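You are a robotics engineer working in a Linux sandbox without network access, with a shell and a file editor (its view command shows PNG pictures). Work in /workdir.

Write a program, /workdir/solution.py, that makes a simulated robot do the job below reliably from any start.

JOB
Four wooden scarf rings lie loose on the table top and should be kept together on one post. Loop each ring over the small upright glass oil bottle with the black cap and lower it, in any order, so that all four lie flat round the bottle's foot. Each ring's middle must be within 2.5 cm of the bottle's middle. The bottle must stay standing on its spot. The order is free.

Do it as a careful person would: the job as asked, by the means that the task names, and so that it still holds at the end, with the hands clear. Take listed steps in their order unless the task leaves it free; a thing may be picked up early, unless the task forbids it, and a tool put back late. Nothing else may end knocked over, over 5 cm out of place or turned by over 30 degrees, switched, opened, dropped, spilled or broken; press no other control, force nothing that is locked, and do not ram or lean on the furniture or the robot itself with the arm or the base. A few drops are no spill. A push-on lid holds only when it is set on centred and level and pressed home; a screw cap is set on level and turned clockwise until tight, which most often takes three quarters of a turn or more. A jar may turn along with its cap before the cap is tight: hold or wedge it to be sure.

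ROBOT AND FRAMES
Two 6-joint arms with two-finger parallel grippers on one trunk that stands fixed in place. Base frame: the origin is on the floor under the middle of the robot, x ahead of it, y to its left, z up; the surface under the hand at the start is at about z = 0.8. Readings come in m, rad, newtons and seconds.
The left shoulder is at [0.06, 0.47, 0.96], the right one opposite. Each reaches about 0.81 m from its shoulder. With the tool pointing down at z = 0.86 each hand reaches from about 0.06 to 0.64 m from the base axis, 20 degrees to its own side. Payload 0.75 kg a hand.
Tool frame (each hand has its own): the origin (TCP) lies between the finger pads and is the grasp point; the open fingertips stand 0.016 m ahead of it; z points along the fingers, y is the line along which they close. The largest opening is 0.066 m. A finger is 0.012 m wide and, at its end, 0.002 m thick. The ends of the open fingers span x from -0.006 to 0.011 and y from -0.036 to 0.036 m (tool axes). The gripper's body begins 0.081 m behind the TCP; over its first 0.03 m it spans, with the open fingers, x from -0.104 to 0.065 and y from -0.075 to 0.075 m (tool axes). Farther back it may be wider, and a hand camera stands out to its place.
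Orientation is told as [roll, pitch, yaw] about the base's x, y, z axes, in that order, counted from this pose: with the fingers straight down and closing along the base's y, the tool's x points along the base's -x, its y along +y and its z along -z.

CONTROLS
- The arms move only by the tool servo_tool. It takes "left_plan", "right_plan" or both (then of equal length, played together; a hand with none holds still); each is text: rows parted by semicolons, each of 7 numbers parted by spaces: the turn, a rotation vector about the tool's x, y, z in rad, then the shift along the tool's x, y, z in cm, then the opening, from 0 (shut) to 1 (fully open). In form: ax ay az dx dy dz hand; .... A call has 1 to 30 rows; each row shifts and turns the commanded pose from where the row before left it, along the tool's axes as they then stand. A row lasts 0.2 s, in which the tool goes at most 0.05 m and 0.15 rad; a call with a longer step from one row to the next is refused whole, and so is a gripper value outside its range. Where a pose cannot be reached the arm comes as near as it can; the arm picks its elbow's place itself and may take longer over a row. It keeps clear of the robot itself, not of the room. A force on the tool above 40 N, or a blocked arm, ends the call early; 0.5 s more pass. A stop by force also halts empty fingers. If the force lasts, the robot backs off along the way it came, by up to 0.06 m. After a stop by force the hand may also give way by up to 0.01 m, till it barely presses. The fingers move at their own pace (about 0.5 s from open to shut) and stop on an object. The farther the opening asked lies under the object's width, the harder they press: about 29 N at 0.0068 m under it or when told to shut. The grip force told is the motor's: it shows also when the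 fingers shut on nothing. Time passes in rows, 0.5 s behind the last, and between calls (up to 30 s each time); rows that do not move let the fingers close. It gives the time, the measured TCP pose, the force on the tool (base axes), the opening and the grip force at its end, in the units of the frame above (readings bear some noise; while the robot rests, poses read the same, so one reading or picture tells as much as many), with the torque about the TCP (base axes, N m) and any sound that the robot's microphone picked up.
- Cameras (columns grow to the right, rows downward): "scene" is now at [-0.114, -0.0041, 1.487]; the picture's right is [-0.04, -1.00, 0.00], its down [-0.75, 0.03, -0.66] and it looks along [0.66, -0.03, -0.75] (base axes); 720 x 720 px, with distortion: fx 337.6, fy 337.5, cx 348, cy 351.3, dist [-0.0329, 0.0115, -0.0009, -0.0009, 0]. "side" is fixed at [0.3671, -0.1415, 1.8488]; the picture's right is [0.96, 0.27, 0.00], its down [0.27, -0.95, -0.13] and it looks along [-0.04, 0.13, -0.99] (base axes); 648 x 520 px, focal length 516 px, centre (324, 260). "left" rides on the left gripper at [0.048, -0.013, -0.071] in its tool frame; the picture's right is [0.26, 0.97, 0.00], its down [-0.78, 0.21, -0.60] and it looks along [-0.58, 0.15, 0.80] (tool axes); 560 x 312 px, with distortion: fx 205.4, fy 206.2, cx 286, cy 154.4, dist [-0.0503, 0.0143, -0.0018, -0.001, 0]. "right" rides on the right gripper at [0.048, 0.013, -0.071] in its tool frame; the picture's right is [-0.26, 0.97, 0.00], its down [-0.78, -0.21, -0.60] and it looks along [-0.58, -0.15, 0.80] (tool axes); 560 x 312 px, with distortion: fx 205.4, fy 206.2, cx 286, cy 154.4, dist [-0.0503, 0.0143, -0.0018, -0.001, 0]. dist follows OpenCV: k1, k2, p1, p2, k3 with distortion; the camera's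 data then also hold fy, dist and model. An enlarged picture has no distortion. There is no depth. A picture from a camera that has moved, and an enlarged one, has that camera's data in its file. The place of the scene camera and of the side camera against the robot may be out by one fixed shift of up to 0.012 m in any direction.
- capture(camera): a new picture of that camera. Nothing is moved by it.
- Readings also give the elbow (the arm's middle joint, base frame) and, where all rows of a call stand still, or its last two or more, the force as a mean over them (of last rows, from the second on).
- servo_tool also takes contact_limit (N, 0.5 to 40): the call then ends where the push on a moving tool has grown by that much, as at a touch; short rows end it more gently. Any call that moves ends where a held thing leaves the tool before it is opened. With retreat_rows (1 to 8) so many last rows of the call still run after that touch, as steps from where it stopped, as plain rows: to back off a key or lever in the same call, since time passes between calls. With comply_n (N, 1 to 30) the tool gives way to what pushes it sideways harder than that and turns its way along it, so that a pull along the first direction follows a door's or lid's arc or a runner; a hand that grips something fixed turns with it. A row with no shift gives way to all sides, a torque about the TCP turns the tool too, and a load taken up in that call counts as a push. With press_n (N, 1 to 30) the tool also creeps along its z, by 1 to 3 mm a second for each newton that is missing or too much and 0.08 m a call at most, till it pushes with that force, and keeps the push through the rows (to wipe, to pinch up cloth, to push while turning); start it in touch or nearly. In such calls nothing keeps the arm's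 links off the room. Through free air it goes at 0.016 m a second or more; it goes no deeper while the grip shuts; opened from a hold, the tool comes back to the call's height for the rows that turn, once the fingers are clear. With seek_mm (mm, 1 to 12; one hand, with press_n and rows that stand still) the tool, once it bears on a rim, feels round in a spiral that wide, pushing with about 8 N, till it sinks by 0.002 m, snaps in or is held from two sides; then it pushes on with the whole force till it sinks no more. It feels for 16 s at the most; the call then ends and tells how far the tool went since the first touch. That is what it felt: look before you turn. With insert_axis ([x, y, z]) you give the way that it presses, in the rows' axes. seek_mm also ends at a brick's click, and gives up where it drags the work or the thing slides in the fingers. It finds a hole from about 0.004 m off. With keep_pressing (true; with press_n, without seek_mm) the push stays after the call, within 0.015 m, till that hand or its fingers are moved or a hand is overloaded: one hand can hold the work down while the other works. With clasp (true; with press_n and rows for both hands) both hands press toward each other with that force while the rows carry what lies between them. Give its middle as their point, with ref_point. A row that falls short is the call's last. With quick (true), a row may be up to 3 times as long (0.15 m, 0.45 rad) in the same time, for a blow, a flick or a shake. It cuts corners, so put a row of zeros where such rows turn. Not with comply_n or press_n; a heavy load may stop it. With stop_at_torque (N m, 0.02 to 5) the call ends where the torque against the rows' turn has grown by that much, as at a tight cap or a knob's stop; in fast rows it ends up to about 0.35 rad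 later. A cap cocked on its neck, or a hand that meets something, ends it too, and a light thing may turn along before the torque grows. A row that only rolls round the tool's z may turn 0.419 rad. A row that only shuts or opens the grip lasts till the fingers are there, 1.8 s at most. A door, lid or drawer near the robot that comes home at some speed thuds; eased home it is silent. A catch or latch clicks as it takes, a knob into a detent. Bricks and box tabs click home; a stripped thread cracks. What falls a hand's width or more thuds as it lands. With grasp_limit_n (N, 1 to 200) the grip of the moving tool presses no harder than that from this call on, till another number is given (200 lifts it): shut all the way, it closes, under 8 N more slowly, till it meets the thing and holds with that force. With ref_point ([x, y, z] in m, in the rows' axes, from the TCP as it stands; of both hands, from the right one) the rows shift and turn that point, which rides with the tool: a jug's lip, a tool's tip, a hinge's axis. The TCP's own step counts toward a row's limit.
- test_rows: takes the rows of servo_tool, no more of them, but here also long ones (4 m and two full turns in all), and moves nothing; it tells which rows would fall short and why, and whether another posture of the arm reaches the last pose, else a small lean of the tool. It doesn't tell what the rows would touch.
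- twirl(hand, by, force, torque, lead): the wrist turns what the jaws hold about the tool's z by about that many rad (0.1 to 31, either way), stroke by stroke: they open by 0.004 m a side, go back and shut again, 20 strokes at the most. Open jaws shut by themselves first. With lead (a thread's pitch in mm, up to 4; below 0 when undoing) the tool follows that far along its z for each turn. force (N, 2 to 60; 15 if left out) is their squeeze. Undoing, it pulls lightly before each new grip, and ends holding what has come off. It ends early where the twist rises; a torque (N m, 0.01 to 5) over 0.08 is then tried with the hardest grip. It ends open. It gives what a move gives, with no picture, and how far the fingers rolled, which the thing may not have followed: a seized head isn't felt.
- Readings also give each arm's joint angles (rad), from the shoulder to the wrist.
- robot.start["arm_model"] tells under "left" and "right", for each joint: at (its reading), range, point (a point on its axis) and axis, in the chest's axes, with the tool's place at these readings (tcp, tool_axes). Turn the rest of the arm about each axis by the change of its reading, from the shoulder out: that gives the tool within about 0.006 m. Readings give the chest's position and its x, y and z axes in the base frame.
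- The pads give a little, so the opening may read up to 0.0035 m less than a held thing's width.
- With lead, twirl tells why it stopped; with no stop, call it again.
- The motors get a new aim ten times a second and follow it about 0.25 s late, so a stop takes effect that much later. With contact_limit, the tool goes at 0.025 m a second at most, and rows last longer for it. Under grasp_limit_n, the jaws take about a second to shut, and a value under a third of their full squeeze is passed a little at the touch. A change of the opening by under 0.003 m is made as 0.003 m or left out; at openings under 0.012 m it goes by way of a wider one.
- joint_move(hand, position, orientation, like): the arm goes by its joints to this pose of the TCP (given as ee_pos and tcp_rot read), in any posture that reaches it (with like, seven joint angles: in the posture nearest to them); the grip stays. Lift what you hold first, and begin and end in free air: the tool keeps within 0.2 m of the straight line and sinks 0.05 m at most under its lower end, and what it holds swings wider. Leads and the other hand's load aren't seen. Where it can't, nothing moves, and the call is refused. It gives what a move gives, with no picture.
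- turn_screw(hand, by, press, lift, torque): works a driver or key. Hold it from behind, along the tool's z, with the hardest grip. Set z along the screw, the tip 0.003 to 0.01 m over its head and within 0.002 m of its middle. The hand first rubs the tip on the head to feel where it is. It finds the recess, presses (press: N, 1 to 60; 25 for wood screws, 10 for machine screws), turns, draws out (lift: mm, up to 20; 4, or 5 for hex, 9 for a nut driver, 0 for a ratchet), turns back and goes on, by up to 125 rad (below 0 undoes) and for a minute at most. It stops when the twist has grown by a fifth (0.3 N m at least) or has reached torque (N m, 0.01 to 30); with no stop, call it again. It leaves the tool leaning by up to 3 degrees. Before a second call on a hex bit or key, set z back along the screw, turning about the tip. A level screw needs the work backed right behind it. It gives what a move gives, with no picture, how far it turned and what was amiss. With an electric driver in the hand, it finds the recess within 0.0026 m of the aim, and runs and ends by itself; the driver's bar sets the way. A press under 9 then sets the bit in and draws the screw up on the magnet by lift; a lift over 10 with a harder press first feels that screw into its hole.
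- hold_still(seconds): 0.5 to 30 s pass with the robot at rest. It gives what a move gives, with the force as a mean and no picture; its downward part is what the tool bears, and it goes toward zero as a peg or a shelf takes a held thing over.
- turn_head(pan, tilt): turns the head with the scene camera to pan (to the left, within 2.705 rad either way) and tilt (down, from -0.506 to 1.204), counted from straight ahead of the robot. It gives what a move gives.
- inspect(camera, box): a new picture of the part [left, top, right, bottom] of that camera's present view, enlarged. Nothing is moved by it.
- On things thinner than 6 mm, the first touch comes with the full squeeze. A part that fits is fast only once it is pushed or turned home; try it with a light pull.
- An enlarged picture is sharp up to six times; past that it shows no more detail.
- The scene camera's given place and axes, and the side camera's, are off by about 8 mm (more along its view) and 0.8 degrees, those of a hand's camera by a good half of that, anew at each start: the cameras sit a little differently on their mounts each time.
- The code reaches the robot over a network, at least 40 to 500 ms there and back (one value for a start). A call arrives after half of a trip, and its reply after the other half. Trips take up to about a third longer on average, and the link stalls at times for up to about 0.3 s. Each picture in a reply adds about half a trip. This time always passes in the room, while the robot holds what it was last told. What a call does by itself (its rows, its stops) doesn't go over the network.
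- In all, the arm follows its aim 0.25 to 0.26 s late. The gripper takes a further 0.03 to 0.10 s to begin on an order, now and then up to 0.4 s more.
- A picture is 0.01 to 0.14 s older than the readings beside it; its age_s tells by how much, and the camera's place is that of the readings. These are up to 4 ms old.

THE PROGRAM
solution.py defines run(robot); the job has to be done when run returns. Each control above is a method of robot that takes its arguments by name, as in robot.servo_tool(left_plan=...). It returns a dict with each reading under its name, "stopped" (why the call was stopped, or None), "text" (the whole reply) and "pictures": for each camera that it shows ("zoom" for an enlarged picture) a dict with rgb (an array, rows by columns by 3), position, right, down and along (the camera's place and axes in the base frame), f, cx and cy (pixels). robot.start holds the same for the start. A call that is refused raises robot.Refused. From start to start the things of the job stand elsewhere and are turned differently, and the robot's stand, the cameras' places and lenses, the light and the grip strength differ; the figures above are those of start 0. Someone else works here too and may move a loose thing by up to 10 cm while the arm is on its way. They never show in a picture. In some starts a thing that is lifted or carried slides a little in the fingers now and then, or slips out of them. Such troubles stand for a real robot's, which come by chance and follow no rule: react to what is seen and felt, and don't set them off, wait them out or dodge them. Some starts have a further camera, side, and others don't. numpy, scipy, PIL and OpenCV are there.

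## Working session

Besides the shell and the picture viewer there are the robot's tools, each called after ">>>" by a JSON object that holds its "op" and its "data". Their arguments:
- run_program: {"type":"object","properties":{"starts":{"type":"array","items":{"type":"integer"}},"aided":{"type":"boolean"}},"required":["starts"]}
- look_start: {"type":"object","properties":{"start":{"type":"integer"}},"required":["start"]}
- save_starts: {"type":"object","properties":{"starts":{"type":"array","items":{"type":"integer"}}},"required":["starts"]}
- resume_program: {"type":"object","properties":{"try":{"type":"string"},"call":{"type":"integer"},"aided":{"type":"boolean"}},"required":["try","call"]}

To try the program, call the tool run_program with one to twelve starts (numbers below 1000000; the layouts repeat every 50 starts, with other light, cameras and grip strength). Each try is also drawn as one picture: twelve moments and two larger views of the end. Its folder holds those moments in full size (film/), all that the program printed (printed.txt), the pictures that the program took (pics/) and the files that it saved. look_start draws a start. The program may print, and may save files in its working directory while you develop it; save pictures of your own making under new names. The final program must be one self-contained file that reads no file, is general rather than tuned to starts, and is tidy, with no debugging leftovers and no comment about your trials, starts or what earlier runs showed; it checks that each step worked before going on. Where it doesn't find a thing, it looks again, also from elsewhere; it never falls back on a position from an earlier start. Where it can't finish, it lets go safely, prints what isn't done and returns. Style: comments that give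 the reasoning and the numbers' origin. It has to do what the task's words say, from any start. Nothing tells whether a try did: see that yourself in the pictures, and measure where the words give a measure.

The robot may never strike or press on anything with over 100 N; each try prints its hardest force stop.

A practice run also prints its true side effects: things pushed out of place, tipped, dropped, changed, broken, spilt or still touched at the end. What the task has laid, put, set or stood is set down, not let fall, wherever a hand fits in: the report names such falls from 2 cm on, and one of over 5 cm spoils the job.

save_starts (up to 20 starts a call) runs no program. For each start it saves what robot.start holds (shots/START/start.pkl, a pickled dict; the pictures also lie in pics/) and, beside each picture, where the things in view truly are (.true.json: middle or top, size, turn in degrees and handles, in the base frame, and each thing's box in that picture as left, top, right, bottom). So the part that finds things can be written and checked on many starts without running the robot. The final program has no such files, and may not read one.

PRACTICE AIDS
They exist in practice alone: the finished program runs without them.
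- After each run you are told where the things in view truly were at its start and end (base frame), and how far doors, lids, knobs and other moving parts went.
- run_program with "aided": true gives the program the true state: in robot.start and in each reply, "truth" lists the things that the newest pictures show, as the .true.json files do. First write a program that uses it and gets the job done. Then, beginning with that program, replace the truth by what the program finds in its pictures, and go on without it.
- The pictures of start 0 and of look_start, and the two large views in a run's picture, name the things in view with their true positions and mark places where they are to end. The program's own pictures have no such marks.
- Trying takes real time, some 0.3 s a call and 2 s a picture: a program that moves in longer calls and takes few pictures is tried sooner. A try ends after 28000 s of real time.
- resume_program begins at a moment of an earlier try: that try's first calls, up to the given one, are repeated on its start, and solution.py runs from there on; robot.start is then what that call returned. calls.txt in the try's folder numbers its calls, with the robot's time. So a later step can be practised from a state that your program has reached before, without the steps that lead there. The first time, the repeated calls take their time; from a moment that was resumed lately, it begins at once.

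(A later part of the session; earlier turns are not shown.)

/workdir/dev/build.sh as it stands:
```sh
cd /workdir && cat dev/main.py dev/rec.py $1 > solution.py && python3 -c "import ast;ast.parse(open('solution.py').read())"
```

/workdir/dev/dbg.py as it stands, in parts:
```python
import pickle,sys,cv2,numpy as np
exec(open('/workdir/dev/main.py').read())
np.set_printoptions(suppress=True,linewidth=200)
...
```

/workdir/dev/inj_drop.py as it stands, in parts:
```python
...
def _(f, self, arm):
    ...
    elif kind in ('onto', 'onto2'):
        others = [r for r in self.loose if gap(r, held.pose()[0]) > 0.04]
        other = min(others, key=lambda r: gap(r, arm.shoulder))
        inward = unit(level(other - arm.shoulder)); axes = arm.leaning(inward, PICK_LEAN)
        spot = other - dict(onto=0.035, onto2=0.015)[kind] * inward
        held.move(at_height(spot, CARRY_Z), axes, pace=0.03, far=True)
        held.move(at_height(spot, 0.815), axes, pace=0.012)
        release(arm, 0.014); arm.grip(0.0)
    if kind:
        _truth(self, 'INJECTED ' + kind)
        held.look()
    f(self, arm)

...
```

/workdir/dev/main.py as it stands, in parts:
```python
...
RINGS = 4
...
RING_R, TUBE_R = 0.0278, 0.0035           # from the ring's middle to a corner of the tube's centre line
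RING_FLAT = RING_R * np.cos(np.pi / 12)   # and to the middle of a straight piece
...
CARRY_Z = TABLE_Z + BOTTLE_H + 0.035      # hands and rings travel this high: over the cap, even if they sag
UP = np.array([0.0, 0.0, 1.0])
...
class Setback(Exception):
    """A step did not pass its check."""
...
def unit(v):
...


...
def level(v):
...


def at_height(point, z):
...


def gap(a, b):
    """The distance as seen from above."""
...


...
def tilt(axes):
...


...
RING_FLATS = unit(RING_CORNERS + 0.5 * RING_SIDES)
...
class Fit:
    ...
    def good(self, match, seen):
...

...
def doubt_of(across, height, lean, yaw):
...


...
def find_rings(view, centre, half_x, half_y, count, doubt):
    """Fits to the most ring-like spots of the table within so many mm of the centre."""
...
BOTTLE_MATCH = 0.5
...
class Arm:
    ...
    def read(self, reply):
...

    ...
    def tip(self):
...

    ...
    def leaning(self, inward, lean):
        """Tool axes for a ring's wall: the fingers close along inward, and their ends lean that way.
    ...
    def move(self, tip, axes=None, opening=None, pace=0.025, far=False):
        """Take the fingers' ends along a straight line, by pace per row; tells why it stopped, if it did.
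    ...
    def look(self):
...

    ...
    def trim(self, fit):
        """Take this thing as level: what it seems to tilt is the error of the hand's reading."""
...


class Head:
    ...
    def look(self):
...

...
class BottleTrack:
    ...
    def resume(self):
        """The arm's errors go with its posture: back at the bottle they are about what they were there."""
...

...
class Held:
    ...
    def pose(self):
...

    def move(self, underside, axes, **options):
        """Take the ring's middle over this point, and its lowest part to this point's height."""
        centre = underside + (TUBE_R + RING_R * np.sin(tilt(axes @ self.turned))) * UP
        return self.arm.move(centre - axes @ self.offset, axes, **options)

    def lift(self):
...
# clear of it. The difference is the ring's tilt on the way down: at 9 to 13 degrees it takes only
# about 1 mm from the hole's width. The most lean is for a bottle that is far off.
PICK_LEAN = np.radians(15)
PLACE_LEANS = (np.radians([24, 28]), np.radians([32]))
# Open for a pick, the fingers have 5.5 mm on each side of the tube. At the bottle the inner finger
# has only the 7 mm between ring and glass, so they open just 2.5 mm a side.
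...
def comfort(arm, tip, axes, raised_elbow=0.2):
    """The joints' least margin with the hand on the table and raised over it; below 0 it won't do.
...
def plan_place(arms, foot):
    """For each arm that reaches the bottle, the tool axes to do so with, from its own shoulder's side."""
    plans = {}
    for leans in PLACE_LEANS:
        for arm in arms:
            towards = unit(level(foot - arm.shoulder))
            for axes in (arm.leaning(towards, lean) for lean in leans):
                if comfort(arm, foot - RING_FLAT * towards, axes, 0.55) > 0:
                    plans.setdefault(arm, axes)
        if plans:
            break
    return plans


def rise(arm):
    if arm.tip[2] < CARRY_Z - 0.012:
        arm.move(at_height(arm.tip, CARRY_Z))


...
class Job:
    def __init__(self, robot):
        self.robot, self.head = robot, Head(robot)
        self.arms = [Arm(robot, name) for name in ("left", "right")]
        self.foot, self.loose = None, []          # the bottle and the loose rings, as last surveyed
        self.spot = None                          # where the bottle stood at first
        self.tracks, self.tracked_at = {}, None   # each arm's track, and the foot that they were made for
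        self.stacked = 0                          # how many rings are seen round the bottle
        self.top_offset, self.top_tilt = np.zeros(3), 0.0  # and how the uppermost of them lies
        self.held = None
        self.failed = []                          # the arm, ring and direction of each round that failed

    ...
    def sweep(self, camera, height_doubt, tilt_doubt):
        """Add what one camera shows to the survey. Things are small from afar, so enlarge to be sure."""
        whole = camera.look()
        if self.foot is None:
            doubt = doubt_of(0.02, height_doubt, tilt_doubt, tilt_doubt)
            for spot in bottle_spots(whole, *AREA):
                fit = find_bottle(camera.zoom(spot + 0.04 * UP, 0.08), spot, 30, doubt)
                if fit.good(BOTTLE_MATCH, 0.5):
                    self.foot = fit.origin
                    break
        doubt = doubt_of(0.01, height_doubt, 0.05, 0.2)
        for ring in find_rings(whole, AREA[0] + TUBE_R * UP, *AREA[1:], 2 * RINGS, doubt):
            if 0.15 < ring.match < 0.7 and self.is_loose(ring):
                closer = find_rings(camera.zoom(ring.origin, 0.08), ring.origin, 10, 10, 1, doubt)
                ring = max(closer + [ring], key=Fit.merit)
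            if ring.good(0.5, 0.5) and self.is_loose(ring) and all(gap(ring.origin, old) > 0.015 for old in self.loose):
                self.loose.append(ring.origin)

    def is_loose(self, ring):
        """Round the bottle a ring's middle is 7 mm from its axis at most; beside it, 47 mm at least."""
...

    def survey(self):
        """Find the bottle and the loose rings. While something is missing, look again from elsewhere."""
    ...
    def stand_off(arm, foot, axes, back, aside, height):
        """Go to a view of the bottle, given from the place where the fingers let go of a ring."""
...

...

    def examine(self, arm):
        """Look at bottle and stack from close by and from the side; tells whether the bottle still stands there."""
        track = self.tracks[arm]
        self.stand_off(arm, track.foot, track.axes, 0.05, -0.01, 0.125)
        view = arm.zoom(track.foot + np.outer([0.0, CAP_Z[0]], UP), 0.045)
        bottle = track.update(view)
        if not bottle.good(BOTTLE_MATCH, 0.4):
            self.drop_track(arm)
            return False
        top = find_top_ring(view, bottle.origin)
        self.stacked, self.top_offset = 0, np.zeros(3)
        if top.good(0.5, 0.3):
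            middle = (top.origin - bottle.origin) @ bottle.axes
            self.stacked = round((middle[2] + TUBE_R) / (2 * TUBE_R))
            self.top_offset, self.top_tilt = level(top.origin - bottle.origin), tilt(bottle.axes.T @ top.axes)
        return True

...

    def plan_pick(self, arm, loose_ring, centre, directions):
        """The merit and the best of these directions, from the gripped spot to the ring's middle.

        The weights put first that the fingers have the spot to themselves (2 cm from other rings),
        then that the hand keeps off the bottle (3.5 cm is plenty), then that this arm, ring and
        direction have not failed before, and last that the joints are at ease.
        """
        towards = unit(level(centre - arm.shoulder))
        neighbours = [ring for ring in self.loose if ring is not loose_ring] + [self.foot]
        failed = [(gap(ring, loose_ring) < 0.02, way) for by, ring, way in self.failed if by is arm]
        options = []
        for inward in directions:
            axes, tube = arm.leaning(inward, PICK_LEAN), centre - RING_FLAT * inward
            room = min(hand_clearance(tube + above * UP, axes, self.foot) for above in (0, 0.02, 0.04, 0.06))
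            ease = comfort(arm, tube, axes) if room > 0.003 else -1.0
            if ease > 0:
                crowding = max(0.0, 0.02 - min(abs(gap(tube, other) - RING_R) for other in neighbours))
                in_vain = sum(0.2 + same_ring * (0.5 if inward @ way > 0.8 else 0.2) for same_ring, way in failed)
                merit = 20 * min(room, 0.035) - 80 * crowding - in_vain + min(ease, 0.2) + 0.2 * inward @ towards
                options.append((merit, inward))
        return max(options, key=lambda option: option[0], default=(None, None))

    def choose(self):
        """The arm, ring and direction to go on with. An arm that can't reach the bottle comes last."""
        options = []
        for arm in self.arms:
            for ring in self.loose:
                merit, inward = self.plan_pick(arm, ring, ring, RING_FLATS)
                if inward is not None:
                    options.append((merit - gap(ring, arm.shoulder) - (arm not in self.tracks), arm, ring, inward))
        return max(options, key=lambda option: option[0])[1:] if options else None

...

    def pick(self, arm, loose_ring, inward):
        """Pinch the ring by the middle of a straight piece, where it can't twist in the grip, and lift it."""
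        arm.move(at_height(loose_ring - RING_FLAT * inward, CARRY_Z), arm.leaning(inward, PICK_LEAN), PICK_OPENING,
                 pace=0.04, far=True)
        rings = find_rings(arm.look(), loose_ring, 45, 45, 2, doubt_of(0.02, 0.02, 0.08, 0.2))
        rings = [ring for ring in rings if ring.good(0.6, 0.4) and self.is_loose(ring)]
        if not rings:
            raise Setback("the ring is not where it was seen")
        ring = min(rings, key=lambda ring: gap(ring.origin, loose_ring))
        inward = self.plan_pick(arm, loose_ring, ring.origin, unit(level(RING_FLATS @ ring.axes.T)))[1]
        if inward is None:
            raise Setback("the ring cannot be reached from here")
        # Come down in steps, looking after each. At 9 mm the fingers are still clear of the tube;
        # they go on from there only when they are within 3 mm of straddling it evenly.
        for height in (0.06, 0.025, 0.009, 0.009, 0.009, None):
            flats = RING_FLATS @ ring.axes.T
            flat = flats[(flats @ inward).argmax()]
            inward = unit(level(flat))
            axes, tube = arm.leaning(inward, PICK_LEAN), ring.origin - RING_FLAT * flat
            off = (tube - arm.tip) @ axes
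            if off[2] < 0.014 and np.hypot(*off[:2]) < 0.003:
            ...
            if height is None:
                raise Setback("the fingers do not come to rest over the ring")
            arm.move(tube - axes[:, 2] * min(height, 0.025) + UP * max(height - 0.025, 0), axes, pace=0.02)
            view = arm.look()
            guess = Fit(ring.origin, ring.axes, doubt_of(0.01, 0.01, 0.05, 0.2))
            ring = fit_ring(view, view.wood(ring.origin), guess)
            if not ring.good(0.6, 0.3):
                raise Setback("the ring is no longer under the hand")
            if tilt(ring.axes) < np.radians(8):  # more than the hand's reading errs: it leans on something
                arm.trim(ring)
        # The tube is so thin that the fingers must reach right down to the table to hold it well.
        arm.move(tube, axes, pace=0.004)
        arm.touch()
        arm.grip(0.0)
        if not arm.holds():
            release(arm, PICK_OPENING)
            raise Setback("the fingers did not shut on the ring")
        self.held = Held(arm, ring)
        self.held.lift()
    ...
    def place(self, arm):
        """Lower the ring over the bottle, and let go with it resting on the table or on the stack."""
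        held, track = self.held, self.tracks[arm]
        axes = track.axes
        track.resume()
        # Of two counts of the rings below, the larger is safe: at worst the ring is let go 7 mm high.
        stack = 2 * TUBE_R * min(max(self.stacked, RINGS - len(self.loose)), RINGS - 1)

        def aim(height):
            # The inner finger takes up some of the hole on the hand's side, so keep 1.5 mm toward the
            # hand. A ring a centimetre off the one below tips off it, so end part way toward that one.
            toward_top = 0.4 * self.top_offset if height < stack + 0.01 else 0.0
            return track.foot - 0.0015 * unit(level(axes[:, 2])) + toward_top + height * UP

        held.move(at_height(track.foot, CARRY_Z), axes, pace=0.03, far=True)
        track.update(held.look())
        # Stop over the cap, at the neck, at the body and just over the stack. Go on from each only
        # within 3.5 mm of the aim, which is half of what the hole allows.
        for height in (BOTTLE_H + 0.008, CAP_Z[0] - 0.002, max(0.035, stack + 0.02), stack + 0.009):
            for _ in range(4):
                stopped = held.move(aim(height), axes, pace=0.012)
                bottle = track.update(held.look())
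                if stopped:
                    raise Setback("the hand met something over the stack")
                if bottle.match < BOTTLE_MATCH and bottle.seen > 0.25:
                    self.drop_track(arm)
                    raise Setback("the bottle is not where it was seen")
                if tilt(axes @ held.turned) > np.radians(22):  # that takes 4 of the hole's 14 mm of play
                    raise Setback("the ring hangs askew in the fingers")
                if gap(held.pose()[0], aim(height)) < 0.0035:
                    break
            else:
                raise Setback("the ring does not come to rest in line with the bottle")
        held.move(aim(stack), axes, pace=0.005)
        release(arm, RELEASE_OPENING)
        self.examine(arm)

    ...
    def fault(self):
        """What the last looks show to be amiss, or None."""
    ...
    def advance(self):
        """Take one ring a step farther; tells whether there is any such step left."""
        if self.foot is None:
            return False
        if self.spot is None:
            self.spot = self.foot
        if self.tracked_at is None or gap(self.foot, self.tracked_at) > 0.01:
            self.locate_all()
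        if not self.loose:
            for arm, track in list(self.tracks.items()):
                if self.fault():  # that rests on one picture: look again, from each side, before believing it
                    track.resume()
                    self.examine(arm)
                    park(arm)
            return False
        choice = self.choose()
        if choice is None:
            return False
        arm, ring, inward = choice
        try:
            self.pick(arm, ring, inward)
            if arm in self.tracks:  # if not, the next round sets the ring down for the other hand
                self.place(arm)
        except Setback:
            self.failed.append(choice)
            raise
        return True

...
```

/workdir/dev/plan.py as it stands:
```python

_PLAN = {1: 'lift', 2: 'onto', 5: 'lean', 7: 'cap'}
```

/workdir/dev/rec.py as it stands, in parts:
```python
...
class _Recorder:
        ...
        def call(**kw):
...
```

```bash
cd /workdir; cp dev/main.py dev/main_v4.py; cat > dev/edit1.py <<'E'
s=open('/workdir/dev/main.py').read()
def rep(a,b):
    global s
    assert s.count(a)==1,(s.count(a),a)
    s=s.replace(a,b)
rep('''# about 1 mm from the hole's width. The most lean is for a bottle that is far off.
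PICK_LEAN = np.radians(15)
PLACE_LEANS = (np.radians([24, 28]), np.radians([32]))
''','''# about 1 mm from the hole's width. More lean also bends the elbow more, so each lean comes with the
# bend that it must give: under 0.8 rad the joints' friction alone reads as nearly the 40 N that end
# a call. The second list is for a bottle that no arm reaches otherwise.
PICK_LEAN = np.radians(15)
PLACE_LEANS = ([(np.radians(24), 0.9), (np.radians(28), 0.55)], [(np.radians(32), 0.55)])
''')
rep('''            for axes in (arm.leaning(towards, lean) for lean in leans):
                if comfort(arm, foot - RING_FLAT * towards, axes, 0.55) > 0:
''','''            for lean, elbow in leans:
                axes = arm.leaning(towards, lean)
                if comfort(arm, foot - RING_FLAT * towards, axes, elbow) > 0:
''')
rep('''    if arm.tip[2] < CARRY_Z - 0.012:
        arm.move(at_height(arm.tip, CARRY_Z))
''','''    for _ in range(3):  # nothing is in the way upward, so after a stop by force just go on
        if arm.tip[2] < CARRY_Z - 0.012:
            arm.move(at_height(arm.tip, CARRY_Z))
''')
rep('''        self.held = None
''','''        self.held, self.brought = None, 0         # the ring in hand, and how many were brought to the bottle
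''')
rep("if 0.15 < ring.match < 0.7 and self.is_loose(ring):","if ring.match < 0.7 and self.is_loose(ring):")
rep('''    def examine(self, arm):
        """Look at bottle and stack from close by and from the side; tells whether the bottle still stands there."""
        track = self.tracks[arm]
        self.stand_off(arm, track.foot, track.axes, 0.05, -0.01, 0.125)
''','''    def examine(self, arm, view_point=(0.05, -0.01, 0.125)):
        """Look at bottle and stack from close by and from the side; tells whether the bottle still stands there."""
        track = self.tracks[arm]
        self.stand_off(arm, track.foot, track.axes, *view_point)
''')
rep("if not bottle.good(BOTTLE_MATCH, 0.4):\n            self.drop_track","if not bottle.good(BOTTLE_MATCH, 0.3):\n            self.drop_track")
rep('''    def plan_pick(self, arm, loose_ring, centre, directions):
''','''    def neighbours(self, centre):
        return [other for other in self.loose if other is not centre] + [self.foot]

    def plan_pick(self, arm, centre, directions):
''')
rep('''        neighbours = [ring for ring in self.loose if ring is not loose_ring] + [self.foot]
        failed = [(gap(ring, loose_ring) < 0.02, way) for by, ring, way in self.failed if by is arm]
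''','''        neighbours = self.neighbours(centre)
        failed = [(gap(ring, centre) < 0.02, way) for by, ring, way in self.failed if by is arm]
''')
rep("self.plan_pick(arm, ring, ring, RING_FLATS)","self.plan_pick(arm, ring, RING_FLATS)")
rep('''    def pick(self, arm, loose_ring, inward):
        """Pinch the ring by the middle of a straight piece, where it can't twist in the grip, and lift it."""
        arm.move(at_height(loose_ring - RING_FLAT * inward, CARRY_Z), arm.leaning(inward, PICK_LEAN), PICK_OPENING,
                 pace=0.04, far=True)
        rings = find_rings(arm.look(), loose_ring, 45, 45, 2, doubt_of(0.02, 0.02, 0.08, 0.2))
        rings = [ring for ring in rings if ring.good(0.6, 0.4) and self.is_loose(ring)]
        if not rings:
            raise Setback("the ring is not where it was seen")
        ring = min(rings, key=lambda ring: gap(ring.origin, loose_ring))
        inward = self.plan_pick(arm, loose_ring, ring.origin, unit(level(RING_FLATS @ ring.axes.T)))[1]
        if inward is None:
            raise Setback("the ring cannot be reached from here")
''','''    def approach(self, arm, centre, inward):
        """Go over a ring and find it in the hand's own picture; gives its fit and the direction to grip it in."""
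        for _ in range(3):
            stopped = arm.move(at_height(centre - RING_FLAT * inward, CARRY_Z), arm.leaning(inward, PICK_LEAN),
                               PICK_OPENING, pace=0.04, far=True)
            rings = find_rings(arm.look(), centre, 45, 45, 2, doubt_of(0.02, 0.02, 0.08, 0.2))
            rings = [ring for ring in rings if ring.good(0.6, 0.4) and self.is_loose(ring)]
            if not rings:
                raise Setback("the ring is not where it was seen")
            # What the hand sees here replaces the survey. Of two rings that overlap, the upper goes first.
            self.loose = [ring.origin for ring in rings] + [
                old for old in self.loose if old is not centre and all(gap(old, ring.origin) > 0.02 for ring in rings)]
            nearest = min(rings, key=lambda ring: gap(ring.origin, centre))
            ring = max((ring for ring in rings if gap(ring.origin, nearest.origin) < 2 * RING_R),
                       key=lambda ring: ring.origin[2])
            centre, before = ring.origin, inward
            inward = self.plan_pick(arm, centre, unit(level(RING_FLATS @ ring.axes.T)))[1]
            if inward is None:
                break
            if not stopped and inward @ before > 0.7:  # a turn of over 45 degrees is made up here, over the cap
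                return ring, inward
        raise Setback("the hand finds no good way down to the ring")

    def pick(self, arm, centre, inward):
        """Pinch the ring by the middle of a straight piece, where it can't twist in the grip, and lift it."""
        ring, inward = self.approach(arm, centre, inward)
        alone = all(gap(ring.origin, other) > 2 * RING_R for other in self.neighbours(ring.origin))
''')
rep('''            if tilt(ring.axes) < np.radians(8):  # more than the hand's reading errs: it leans on something
                arm.trim(ring)
''','''            # A ring that overlaps another, or tilts by more than the hand's reading errs, is not level.
            if alone and tilt(ring.axes) < np.radians(8):
                arm.trim(ring)
''')
rep('''        # Of two counts of the rings below, the larger is safe: at worst the ring is let go 7 mm high.
        stack = 2 * TUBE_R * min(max(self.stacked, RINGS - len(self.loose)), RINGS - 1)
''','''        # The rings below are those brought here and not seen loose again, or those seen on the stack.
        # The larger count is the safe one: if it is wrong, the ring is let go 7 mm high.
        below = max(min(self.brought, RINGS - len(self.loose)), self.stacked)
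        stack = 2 * TUBE_R * min(below, RINGS - 1)
        self.brought += 1
''')
rep('''        # within 3.5 mm of the aim, which is half of what the hole allows.
''','''        # within 3.5 mm of the aim, which is half of what the hole allows. A stop by force may be
        # friction alone; a real touch would show in the picture, on the ring or on the bottle.
''')
rep('''                if stopped:
                    raise Setback("the hand met something over the stack")
''','')
rep("if gap(held.pose()[0], aim(height)) < 0.0035:","if not stopped and gap(held.pose()[0], aim(height)) < 0.0035:")
rep('''                if self.fault():  # that rests on one picture: look again, from each side, before believing it
                    track.resume()
                    self.examine(arm)
''','''                # Steeply from above, a ring that sticks out of the stack can pass for its top. So
                # before believing in a fault, look again from each side, with the camera 45 degrees up.
                if self.fault():
                    track.resume()
                    self.examine(arm, view_point=(0.07, 0.0, 0.06))
''')
open('/workdir/dev/main.py','w').write(s)
E
python3 dev/edit1.py && awk 'length>120' dev/main.py; sed -i 's/print(. == ring., ring.round(3)/print(" == ring", ring.round(3)/' dev/rec.py; echo "_PLAN = {1: 'onto', 4: 'onto2', 7: 'lean'}" > dev/plan.py; sh dev/build.sh "dev/inj_drop.py dev/plan.py"; python3 -m pyflakes dev/main.py 2>&1 | head
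```

```text
python3.13: No module named pyflakes
```

```bash
cd /workdir; sed -i "s/^    if kind:$/    if kind:\n        self.brought += 1/" dev/inj_drop.py; sh dev/build.sh "dev/inj_drop.py dev/plan.py"
```

```text
(no output)
```

>>> {"op": "run_program", "data": {"starts": [38,39,52], "aided": true}}

```text
start 38: the program ran to its end; ended at 162 s after 137 calls; force stops 0; side effects: scarf ring is still touched; picture: runs/026_start38/film.png
truly, at the start (base frame, m): wooden scarf ring middle [0.364, 0.194, 0.803], turned -102.0 degrees; sorting table top [0.805, 0.375, 0.8], turned -90.0 degrees; wooden scarf ring middle [0.493, -0.152, 0.803], turned -130.0 degrees; wooden scarf ring middle [0.288, -0.129, 0.803], turned 81.0 degrees; wooden scarf ring middle [0.257, 0.155, 0.803], turned -175.0 degrees; lid middle [0.475, -0.03, 0.874], turned -90.0 degrees; oil dropper bottle middle [0.475, -0.03, 0.84], turned -90.0 degrees; right table drawer middle [0.388, -0.162, 0.676], slid to 0.0 (shut 0.0, open 0.3); middle table drawer middle [0.389, 0.375, 0.676], slid to 0.0 (shut 0.0, open 0.3)
truly, at the end (base frame, m): wooden scarf ring middle [0.364, 0.194, 0.803], turned -102.0 degrees; sorting table top [0.805, 0.375, 0.8], turned -90.0 degrees; wooden scarf ring middle [0.475, -0.032, 0.81], turned -119.0 degrees; wooden scarf ring middle [0.476, -0.032, 0.803], turned 59.0 degrees; wooden scarf ring middle [0.334, 0.221, 0.924], turned -153.0 degrees; middle table drawer middle [0.389, 0.375, 0.676], slid to 0.0 (shut 0.0, open 0.3); lid middle [0.475, -0.03, 0.874], turned -90.0 degrees; oil dropper bottle middle [0.475, -0.03, 0.84], turned -90.0 degrees
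truly, parts that move: right table drawer slides from 0 (shut) to 300 (open) mm: 0 at the start, 0 to 0 on the way, 0 at the end; middle table drawer slides from 0 (shut) to 300 (open) mm: 0 at the start, 0 to 0 on the way, 0 at the end
INJECTED onto [([0.364, 0.194, 0.803], 0), ([0.493, -0.152, 0.803], 0), ([0.288, -0.129, 0.803], 0), ([0.333, 0.217, 0.808], 9), ([0.475, -0.03, 0.84], 0)]
Starting afresh: the ring slipped out of the fingers
Traceback (most recent call last):
  File "solution.py", line 1361, in run
    _run0(_Recorder(robot))
    ~~~~~^^^^^^^^^^^^^^^^^^
  File "solution.py", line 1198, in run
    job.work()
    ~~~~~~~~^^
  File "solution.py", line 1230, in <lambda>
    h = lambda *a, **k: g(f, *a, **k)
                        ~^^^^^^^^^^^^
  File "solution.py", line 1411, in _
    f(self)
    ~^^^^^^
  File "solution.py", line 1230, in <lambda>
    h = lambda *a, **k: g(f, *a, **k)
                        ~^^^^^^^^^^^^
  File "solution.py", line 1347, in _
    f(self)
    ~^^^^^^
  File "solution.py", line 1190, in work
    if not rounds_left or not self.advance():
                              ~~~~~~~~~~~~^^
  File "solution.py", line 1179, in advance
    self.place(arm)
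    ~~~~~~~~~~^^^^^
  File "solution.py", line 1230, in <lambda>
    h = lambda *a, **k: g(f, *a, **k)
                        ~^^^^^^^^^^^^
  File "solution.py", line 1397, in _
    other = min(others, key=lambda r: gap(r, arm.shoulder))
ValueError: min() iterable argument is empty

start 39: the program ran to its end; ended at 178 s after 152 calls; force stops 0; side effects: scarf ring is still touched; picture: runs/026_start39/film.png
truly, at the start (base frame, m): wooden scarf ring middle [0.443, 0.169, 0.803], turned 132.0 degrees; sorting table top [0.805, 0.475, 0.8], turned -90.0 degrees; wooden scarf ring middle [0.405, -0.274, 0.803], turned 51.0 degrees; wooden scarf ring middle [0.409, -0.116, 0.803], turned -166.0 degrees; wooden scarf ring middle [0.316, 0.31, 0.803], turned -144.0 degrees; lid middle [0.475, 0.07, 0.874], turned -90.0 degrees; oil dropper bottle middle [0.475, 0.07, 0.84], turned -90.0 degrees
truly, at the end (base frame, m): wooden scarf ring middle [0.443, 0.169, 0.803], turned 132.0 degrees; sorting table top [0.805, 0.475, 0.8], turned -90.0 degrees; wooden scarf ring middle [0.48, 0.073, 0.803], turned 64.0 degrees; wooden scarf ring middle [0.475, 0.077, 0.81], turned 173.0 degrees; wooden scarf ring middle [0.421, 0.188, 0.923], turned -147.0 degrees; lid middle [0.479, 0.075, 0.874], turned -87.0 degrees; oil dropper bottle middle [0.479, 0.075, 0.84], turned -87.0 degrees
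INJECTED onto [([0.443, 0.169, 0.803], 0), ([0.405, -0.274, 0.803], 0), ([0.409, -0.116, 0.803], 0), ([0.42, 0.187, 0.808], 10), ([0.475, 0.07, 0.84], 0)]
Starting afresh: the ring slipped out of the fingers
Traceback (most recent call last):
  File "solution.py", line 1361, in run
    _run0(_Recorder(robot))
    ~~~~~^^^^^^^^^^^^^^^^^^
  File "solution.py", line 1198, in run
    job.work()
    ~~~~~~~~^^
  File "solution.py", line 1230, in <lambda>
    h = lambda *a, **k: g(f, *a, **k)
                        ~^^^^^^^^^^^^
  File "solution.py", line 1411, in _
    f(self)
    ~^^^^^^
  File "solution.py", line 1230, in <lambda>
    h = lambda *a, **k: g(f, *a, **k)
                        ~^^^^^^^^^^^^
  File "solution.py", line 1347, in _
    f(self)
    ~^^^^^^
  File "solution.py", line 1190, in work
    if not rounds_left or not self.advance():
                              ~~~~~~~~~~~~^^
  File "solution.py", line 1179, in advance
    self.place(arm)
    ~~~~~~~~~~^^^^^
  File "solution.py", line 1230, in <lambda>
    h = lambda *a, **k: g(f, *a, **k)
                        ~^^^^^^^^^^^^
  File "solution.py", line 1397, in _
    other = min(others, key=lambda r: gap(r, arm.shoulder))
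ValueError: min() iterable argument is empty

start 52: the program ran to its end; ended at 156 s after 144 calls; force stops 0; side effects: scarf ring is still touched; picture: runs/026_start52/film.png
truly, at the start (base frame, m): wooden scarf ring middle [0.47, 0.246, 0.803], turned -91.0 degrees; sorting table top [0.805, 0.425, 0.8], turned -90.0 degrees; wooden scarf ring middle [0.456, -0.101, 0.803], turned 161.0 degrees; wooden scarf ring middle [0.247, -0.006, 0.803], turned -22.0 degrees; wooden scarf ring middle [0.34, 0.215, 0.803], turned -114.0 degrees; lid middle [0.475, 0.02, 0.874], turned -90.0 degrees; oil dropper bottle middle [0.475, 0.02, 0.84], turned -90.0 degrees
truly, at the end (base frame, m): wooden scarf ring middle [0.47, 0.245, 0.803], turned -90.0 degrees; sorting table top [0.805, 0.425, 0.8], turned -90.0 degrees; wooden scarf ring middle [0.476, 0.019, 0.81], turned 151.0 degrees; wooden scarf ring middle [0.476, 0.02, 0.803], turned -28.0 degrees; wooden scarf ring middle [0.438, 0.265, 0.921], turned -105.0 degrees; lid middle [0.475, 0.02, 0.874], turned -90.0 degrees; oil dropper bottle middle [0.475, 0.02, 0.84], turned -90.0 degrees
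truly, parts that move: right table drawer slides from 0 (shut) to 300 (open) mm: 0 at the start, 0 to 0 on the way, 0 at the end
INJECTED onto [([0.47, 0.246, 0.803], 0), ([0.456, -0.101, 0.803], 0), ([0.247, -0.006, 0.803], 0), ([0.439, 0.262, 0.808], 9), ([0.475, 0.02, 0.84], 0)]
Starting afresh: the ring slipped out of the fingers
Traceback (most recent call last):
  File "solution.py", line 1361, in run
    _run0(_Recorder(robot))
    ~~~~~^^^^^^^^^^^^^^^^^^
  File "solution.py", line 1198, in run
    job.work()
    ~~~~~~~~^^
  File "solution.py", line 1230, in <lambda>
    h = lambda *a, **k: g(f, *a, **k)
                        ~^^^^^^^^^^^^
  File "solution.py", line 1411, in _
    f(self)
    ~^^^^^^
  File "solution.py", line 1230, in <lambda>
    h = lambda *a, **k: g(f, *a, **k)
                        ~^^^^^^^^^^^^
  File "solution.py", line 1347, in _
    f(self)
    ~^^^^^^
  File "solution.py", line 1190, in work
    if not rounds_left or not self.advance():
                              ~~~~~~~~~~~~^^
  File "solution.py", line 1179, in advance
    self.place(arm)
    ~~~~~~~~~~^^^^^
  File "solution.py", line 1230, in <lambda>
    h = lambda *a, **k: g(f, *a, **k)
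                        ~^^^^^^^^^^^^
  File "solution.py", line 1397, in _
    other = min(others, key=lambda r: gap(r, arm.shoulder))
ValueError: min() iterable argument is empty
```

```bash
cd /workdir; grep -n "==" runs/026_start39/full.txt; awk '/== ring/{c++} c==2||c==3' runs/026_start39/full.txt | grep -v "  rings" | cut -c1-190
```

```text
30: == ring [0.319 0.316 0.804] left True -45
69: == ring [ 0.401 -0.272  0.804] right True 45
127: == ring [ 0.407 -0.114  0.804] right True 45
185: == ring [0.425 0.192 0.804] left True -45
 == ring [ 0.401 -0.272  0.804] right True 45
     72.1 right to [ 0.3818 -0.2905  0.918 ] err [-0.  -0.8 -0.1] [-0.4 -0.1 -0.1] q [ 0.47 -0.03  2.07  0.05  0.87  1.2 ] F [-10.7, -5.9, -1.0] w 0.0179 
    view 9
     74.2 right to [ 0.3763 -0.2941  0.8622] err [ 0.5 -0.9  0.6] [ 0.1  0.1 -0. ] q [0.48 0.05 2.19 0.03 0.66 1.33] F [0.3, -0.7, 5.6] w 0.0179 
    view 10
  ring [ 0.4032 -0.273   0.804 ] 0.97 0.79
     75.9 right to [ 0.377  -0.2936  0.8282] err [-0.1 -0.1 -0.4] [-0.2 -0.2  0.3] q [0.49 0.14 2.22 0.02 0.55 1.35] F [3.5, 1.1, 7.4] w 0.0179 
    view 11
  ring [ 0.4036 -0.2725  0.8034] 0.98 0.62
     77.5 right to [ 0.3805 -0.2902  0.8121] err [-0.5 -0.3 -0.1] [-0.   0.1 -0.3] q [0.5  0.19 2.21 0.01 0.5  1.38] F [-10.3, -7.6, 3.4] w 0.0179 
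    view 12
  ring [ 0.4037 -0.2728  0.8032] 0.98 0.58
     79.4 right to [ 0.3823 -0.2891  0.8032] err [0.4 0.4 0.1] [ 0.   0.4 -0.1] q [0.5  0.22 2.21 0.01 0.48 1.38] F [-10.4, -6.3, 5.1] w 0.0179 
  touch [-0.2  1.2  1.1] [-10.4, -6.3, 5.1] [-12.5, -8.3, 9.2] 82.7
  grip 0.0 0.0062 [-0.4  1.9  1. ] [-5.9, -2.9, 7.1]
     86.3 right to [ 0.3859 -0.287   0.9204] err [-2.3  0.3 -5.4] [-0.1  0.8  0.2] q [ 0.5  -0.01  2.06  0.01  0.87  1.37] F [-0.7, 0.8, -10.8] w 0.0062 
    view 13
  held 0.0062 [-0.7 25.5  4.2] [-1.1  3.2 -0.7] [-0.5  0.1 -0.6] 0.98 0.42
     90.2 right to [0.4601 0.0511 0.9191] err [ 3.8 -2.3 -2.7] [-1.1 -0.2 -0.6] q [ 0.91  0.84  0.75 -0.04  1.1   1.56] F [-20.2, -27.2, -5.1] w 0.0062 
    view 14
  held 0.0062 [-0.6 25.1  5.1] [ 0.2 -0.3  0.9] [-1.2  2.4 -1.2] 0.99 0.42
  bottle [0.4759 0.0689 0.7987] 0.66 0.72 ring off [  3.7  -1.  124.8]
     92.3 right to [0.4596 0.0486 0.8905] err [-0.1  0.6  2.4] [ 0.2 -0.3  0.1] q [ 0.91  0.82  0.88 -0.02  0.97  1.54] F [18.7, 26.8, 0.2] w 0.0062 
    view 15
  held 0.0062 [-0.5 25.1  5. ] [ 0.1 -0.  -0.1] [-0.5  0.6 -0.1] 0.99 0.42
  bottle [0.4764 0.0693 0.7984] 0.52 0.61 ring off [ -1.6  -1.  102. ]
     94.4 right to [0.4601 0.0489 0.8599] err [-0.  -0.1 -0.6] [0.1 0.  0. ] q [ 0.91  0.85  0.93 -0.02  0.9   1.54] F [4.5, 5.5, 6.1] w 0.0059 
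    view 16
  held 0.0059 [-0.1 24.4  5.7] [ 0.4 -0.7  0.7] [-3.8  2.5 -1.1] 0.8 0.44
  bottle [0.4765 0.0695 0.7987] 0.65 0.31 ring off [-1.6 -1.6 67.1]
     96.3 right to [0.4607 0.0492 0.8329] err [-0.3  0.1  1.2] [ 0.1 -0.1  0. ] q [ 0.91  0.88  0.96 -0.02  0.84  1.54] F [3.5, 4.8, 5.4] w 0.0059 
    view 17
  held 0.0059 [-0.  24.2  5.6] [ 0.1 -0.2 -0.1] [-0.8  0.8 -1. ] 0.78 0.44
  bottle [0.4765 0.0695 0.7987] 0.64 0.09 ring off [-1.4 -1.2 41.9]
     98.2 right to [0.4609 0.0493 0.8063] err [-0.4 -0.8 -3.8] [-0.2  0.2  0. ] q [ 0.91  0.93  0.98 -0.02  0.78  1.54] F [-6.8, -7.4, 3.5] w 0.0059 
    view 18
  held 0.0059 [ 0.2 23.8  5.7] [ 0.3 -0.4  0.1] [1.  2.2 0.5] 0.71 0.44
  bottle [0.4757 0.0698 0.7999] 0.59 0.2 ring off [-1.  -2.4  8.7]
     99.6 right to [0.4606 0.0497 0.799 ] err [1.5 0.1 2.1] [ 0.  -0.1 -0.1] q [ 0.91  0.93  0.97 -0.02  0.77  1.55] F [-0.8, -1.8, 4.5] w 0.0059 
  grip 0.012 0.0115 [ 0.2  1.8 -0.5] [7.0, 8.2, 5.9]
    102.9 right to [0.4539 0.0396 0.8286] err [-0.7 -0.5 -0.2] [-0.2  0.1  0.1] q [ 0.91  0.83  1.08 -0.03  0.76  1.55] F [18.1, 22.4, -5.6] w 0.0118 
    105.0 right to [0.4532 0.0391 0.918 ] err [-0.2 -0.5  0.1] [-0.3  0.1 -0.2] q [ 0.91  0.74  0.93 -0.02  1.    1.55] F [-1.9, -2.1, -9.5] w 0.0118 
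    106.8 right to [0.4368 0.0027 0.925 ] err [ 0.4  0.6 -0.7] [0.1 0.2 0.2] q [ 0.89  0.58  1.2  -0.    0.9   1.51] F [16.1, 21.2, 1.2] w 0.0118 
    view 19
  bottle [0.4778 0.0736 0.8003] 0.81 0.91 ring off 
  top [ 0.2 -3.6  1.2] 1.6 0.96 0.77
    110.9 right to [ 0.38 -0.47  1.03] err [-1.3 -0.6 -2.9] [ 1.  -0.   0.1] q [-0.01 -0.32  1.99 -0.01  1.2   1.53] F [1.6, 1.3, -10.0] w 0.0179 
  found [0.4814 0.0771 0.8001] 0.8 0.76 [0.5 0.1 0. ]
  survey [0.4814 0.0771 0.8001] [[0.407, -0.114, 0.804], [0.425, 0.192, 0.804], [0.445, 0.172, 0.804]] stacked 1 [ 0.2 -3.6  0. ] 1.6
 == ring [ 0.407 -0.114  0.804] right True 45
    118.3 right to [ 0.3877 -0.1332  0.918 ] err [ 0.3 -3.3 -2.1] [-1.   0.1 -0.3] q [ 0.8   0.27  1.67 -0.05  0.97  1.58] F [-10.3, -12.6, -0.4] w 0.0179 
    view 20
    120.6 right to [ 0.3909 -0.146   0.8636] err [1.2 1.1 1.1] [ 0.  -0.   0.1] q [0.74 0.34 1.76 0.07 0.81 1.21] F [2.1, 2.6, 7.0] w 0.0179 
    view 21
  ring [ 0.4088 -0.1169  0.8039] 0.87 0.83
    122.2 right to [ 0.3912 -0.1452  0.828 ] err [-0.3  1.   0.2] [ 0.2 -0.2  0.4] q [0.74 0.4  1.79 0.09 0.72 1.2 ] F [2.5, 2.5, 5.3] w 0.0179 
    view 22
  ring [ 0.4081 -0.1166  0.8034] 0.94 0.65
    124.0 right to [ 0.3931 -0.1417  0.8121] err [-0.4 -1.5 -0.9] [-0.2  0.4 -0.5] q [0.74 0.45 1.78 0.1  0.69 1.19] F [-12.8, -9.3, 3.2] w 0.0179 
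    view 23
  ring [ 0.4081 -0.1166  0.8031] 0.95 0.58
    125.9 right to [ 0.3944 -0.1397  0.8031] err [0.5 0.  0.5] [-0.  -0.2  0.1] q [0.74 0.47 1.78 0.09 0.67 1.18] F [-10.5, -10.9, 3.9] w 0.0179 
  touch [-0.4  1.   1.9] [-10.5, -10.9, 3.9] [-11.6, -12.1, 7.8] 129.2
  grip 0.0 0.0059 [0.7 1.1 1.1] [-10.2, -8.5, 6.7]
    132.9 right to [ 0.396  -0.1371  0.9196] err [-0.8 -1.1 -3.8] [-0.   0.3  0. ] q [0.74 0.29 1.64 0.07 0.99 1.21] F [1.1, 0.9, -8.6] w 0.0059 
    view 24
  held 0.0059 [-0.7 25.4  4.3] [-0.7  1.9 -0.2] [-0.   0.6 -2.5] 1.0 0.42
    135.9 right to [0.4624 0.0547 0.9192] err [-1.1 -0.  -1.7] [-0.5 -0.1  0.1] q [ 0.92  0.85  0.74 -0.02  1.09  1.54] F [-19.8, -27.9, -5.1] w 0.0059 
    view 25
  held 0.0059 [-0.6 25.4  4.3] [0. 0. 0.] [-0.3 -0.3 -0.7] 1.0 0.42
  bottle [0.4792 0.0735 0.7991] 0.77 0.59 ring off [ -2.5   0.3 126.4]
    138.0 right to [0.463  0.0533 0.8913] err [ 2.  -0.1  1.2] [ 0.1 -0.1 -0.2] q [ 0.91  0.85  0.81 -0.01  1.01  1.53] F [4.3, 6.9, 7.2] w 0.0059 
    view 26
  held 0.0059 [-0.7 25.5  4.2] [-0.   0.1 -0.1] [-0.5 -0.   0. ] 1.0 0.42
  bottle [0.4795 0.0736 0.7991] 0.66 0.53 ring off [  0.9  -1.4 101.8]
    139.8 right to [0.4631 0.0534 0.8611] err [-0.5 -0.4 -0.2] [ 0.1 -0.2 -0.1] q [ 0.91  0.87  0.89 -0.01  0.92  1.54] F [2.3, 2.0, 5.9] w 0.0059 
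    view 27
  held 0.0059 [-0.7 25.3  4. ] [ 0.  -0.2 -0.1] [-1.6  0.2 -0.5] 0.79 0.42
  bottle [0.4792 0.074  0.7994] 0.8 0.32 ring off [-1.3 -2.3 69.9]
    141.7 right to [0.463  0.054  0.8346] err [-0.8  0.6 -0.9] [-0.3  0.5  0.1] q [ 0.91  0.92  0.89 -0.    0.89  1.53] F [0.4, -0.2, 5.0] w 0.0059 
    view 28
  held 0.0059 [-0.5 25.2  3.4] [ 0.2 -0.1 -0.6] [-0.   0.5 -0.2] 0.77 0.42
  bottle [0.4793 0.0739 0.7993] 0.78 0.14 ring off [-2.2 -0.6 43. ]
    143.3 right to [0.4636 0.0527 0.8149] err [ 0.4 -0.   0.4] [-0.3 -0.   0.2] q [ 0.91  0.93  0.92 -0.01  0.83  1.53] F [0.8, 2.0, 5.9] w 0.0059 
    view 29
  held 0.0059 [-0.1 25.1  3.7] [ 0.4 -0.1  0.3] [-0.3  2.3  1.8] 0.66 0.42
  bottle [0.4793 0.074  0.7993] 0.72 0.12 ring off [-0.7 -2.4 24.4]
    145.0 right to [0.4638 0.0525 0.8053] err [1.1 0.2 2. ] [ 0.3 -0.3 -0.1] q [ 0.91  0.94  0.94 -0.01  0.8   1.53] F [2.7, 5.4, 7.5] w 0.0059 
  grip 0.012 0.012 [-0.6 -1.3  1.2] [3.3, 5.3, 5.3]
    148.5 right to [0.4562 0.0406 0.832 ] err [-0.2 -0.3  0.5] [0. 0. 0.] q [ 0.91  0.84  1.05 -0.01  0.78  1.53] F [15.9, 20.4, -4.5] w 0.012 
    150.5 right to [0.456  0.0403 0.918 ] err [-0.2 -0.8 -0.5] [0.1 0.3 0. ] q [ 0.9   0.75  0.91 -0.    1.    1.53] F [-2.8, -2.2, -9.3] w 0.012 
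    152.4 right to [0.4404 0.007  0.925 ] err [-0.7  0.7  0. ] [ 0.  -0.1 -0. ] q [ 0.89  0.6   1.16 -0.    0.92  1.51] F [16.8, 22.8, 0.4] w 0.012 
    view 30
  bottle [0.4795 0.0748 0.7997] 0.82 0.95 ring off 
  top [-4.2  0.3 10.9] 3.7 0.65 0.65
    156.7 right to [ 0.38 -0.47  1.03] err [-0.5 -0.4 -2.6] [ 0.9  0.3 -0.1] q [-0.01 -0.31  1.98 -0.01  1.21  1.53] F [2.4, 1.0, -10.2] w 0.0179 
  found [0.4811 0.0776 0.8003] 0.83 0.88 [0.6 0.3 0. ]
  survey [0.4811 0.0776 0.8003] [[0.445, 0.172, 0.804], [0.425, 0.192, 0.804]] stacked 2 [-4.2  0.3  0. ] 3.7
```

```bash
cd /workdir; cat > dev/h7.py <<'E'
import glob,re,os,numpy as np,sys
num=lambda l:[float(x) for x in re.findall(r'-?\d+\.\d*',l)]
rows=[]
pats=sys.argv[1:] or ['runs/01[3-9]*','runs/02[016-9]*']
for d in sorted(sum((glob.glob(p) for p in pats),[])):
    if not os.path.exists(d+'/full.txt'): continue
    L=open(d+'/full.txt').read().split('\n'); n=0; lastfoot=None
    for i,l in enumerate(L):
        if l.startswith('  grip 0.012'):
            n+=1
            mv=L[i-1]; m=num(mv); g=num(l)
            b0=[x for x in L[:i] if x.startswith('  bottle')][-1]; h0=[x for x in L[:i] if x.startswith('  held')][-1]
            b1=next((x for x in L[i:] if x.startswith('  bottle')),None); tp=next((x for x in L[i:] if x.startswith('  top')),None)
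            s0=[x for x in L[:i] if x.startswith('  survey')]; s1=next((x for x in L[i:] if x.startswith('  survey')),None)
            if not(b1 and tp and s0 and s1): continue
            side=-1 if 'right' in mv else 1
            f0=np.array(num(b0)[:3]); inw=f0[:2]-[0.06,0.47*side]; inw/=np.linalg.norm(inw)
            ds=(np.array(num(s1)[:2])-num(s0[-1])[:2])*1000 if len(s0)>1 else np.array([np.nan]*2)
            db=(np.array(num(b1)[:2])-f0[:2])*1000
            rows.append((os.path.basename(d),n,'LR'[side<0],m[12],m[6],np.array(m[4:6])@inw,np.array(num(b0)[5:7])@inw,np.array(num(tp)[:2])@inw,db@inw,ds@inw,g[3],num(h0)[3]))
print('run n hand elbow errz errin off_before top_after dbottle dsurvey gripy heldz')
for r in rows:
    if abs(r[8])>1.5 or abs(r[9])>0.7: print(r[0],r[1],r[2],np.round(r[3:],1))
A=np.array([(r[1],*r[3:]) for r in rows]); print(len(A))
for n in (1,2,3,4):
    a=A[A[:,0]==n]; print(n,len(a),'errz',np.percentile(a[:,2],[5,50,95]).round(1),'off before',np.percentile(a[:,4],[5,50,95]).round(1),'after',np.percentile(a[:,5],[5,50,95,100]).round(1),'dbottle',np.percentile(a[:,6],[5,50,95,100]).round(1))
E
python3 dev/h7.py
```

```text
run n hand elbow errz errin off_before top_after dbottle dsurvey gripy heldz
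016_start33 4 R [ 0.9  2.2  1.2 -1.7 -1.4  1.1  0.8 -2.1  2.1]
019_start34 1 L [ 1.2  0.1  0.3 -1.3 -1.  -0.1  0.9 -0.2  6.7]
019_start51 2 L [ 1.2  1.9  1.3 -1.2 -2.2  2.4  1.6  0.5  4.5]
019_start51 4 L [ 1.1  1.3  1.1 -1.  -2.   0.4  0.8  0.6  4.8]
019_start62 2 R [ 1.2  0.5  0.6 -0.7 -1.4  1.1  0.9 -0.   3.1]
019_start79 2 L [ 1.4 -0.3  0.8 -1.8 -0.5  0.4  1.8 -0.   4.7]
019_start79 3 L [ 1.4  0.3  0.1 -1.4 -1.7  0.4 -0.9  0.4  4.7]
019_start79 4 L [ 1.4 -0.7 -1.  -1.6 -1.8  0.2 -1.2 -0.2  4.8]
020_start37 2 R [ 1.2  0.5  1.9 -3.2 -0.3  0.6  0.7  1.5  4.7]
020_start37 3 R [ 1.2 -0.6 -0.1 -3.8  0.4  1.1  1.5 -0.6  1.1]
021_start52 1 L [ 1.4  0.8  1.  -0.9 -1.4  1.4  1.1 -0.5  4.4]
021_start52 3 R [ 1.2  5.8  1.8 -0.8 -3.3  1.8  2.6 -4.  -0.2]
026_start39 1 R [ 1.   2.1  1.  -2.5 -2.7  4.3  6.   1.8  5.7]
59
1 17 errz [-1.1 -0.2  1.2] off before [-2.7 -1.2 -0.5] after [-3.  -1.3 -0.8 -0.6] dbottle [-0.1  0.3  2.   4.3]
2 17 errz [-0.1  0.5  1.9] off before [-2.5 -1.5  0.1] after [-3.8 -1.9 -0.2  0.5] dbottle [0.1 0.4 1.3 2.4]
3 14 errz [-0.6  0.4  3.8] off before [-3.2 -1.3 -0.6] after [-3.6 -1.2  0.8  0.9] dbottle [-0.4  0.4  1.5  1.8]
4 11 errz [-0.6  0.3  2. ] off before [-3.1 -1.7 -1.1] after [-2.7 -1.5 -0.1  0.5] dbottle [-0.5  0.2  1.   1.1]
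```

```bash
cd /workdir; cat > dev/ed.py <<'E'
s=open('/workdir/dev/main.py').read()
def rep(a,b):
    global s
    assert s.count(a)==1,(s.count(a),a)
    s=s.replace(a,b)
def save():
    open('/workdir/dev/main.py','w').write(s)
    for i,l in enumerate(s.split('\n')):
        if len(l)>120: print('LONG',i+1,l)
E
cat > dev/edit2.py <<'E'
exec(open('/workdir/dev/ed.py').read())
rep('''        """Take the ring's middle over this point, and its lowest part to this point's height."""
        centre = underside + (TUBE_R + RING_R * np.sin(tilt(axes @ self.turned))) * UP
        return self.arm.move(centre - axes @ self.offset, axes, **options)
''','''        """Take the ring's middle over this point, and the lowest part of ring and fingers to its height."""
        tip = underside + (TUBE_R + RING_R * np.sin(tilt(axes @ self.turned))) * UP - axes @ self.offset
        # With the hand leaning, the outer finger ends up to 3.5 mm under the point between the two.
        # If it bore on the table, the play in the joints would let the hand skid toward the bottle.
        return self.arm.move(at_height(tip, max(tip[2], underside[2] + 0.0035)), axes, **options)
''')
save()
E
python3 dev/edit2.py; sed -i 's/        other = min(others, key=lambda r: gap(r, arm.shoulder))/        others = others or [r for r in self.loose if r is not self.loose[0]] or self.loose\n&/' dev/inj_drop.py; echo "_PLAN = {1: 'onto', 2: 'onto2', 6: 'lean'}" > dev/plan.py; sh dev/build.sh "dev/inj_drop.py dev/plan.py"
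```

```text
(no output)
```

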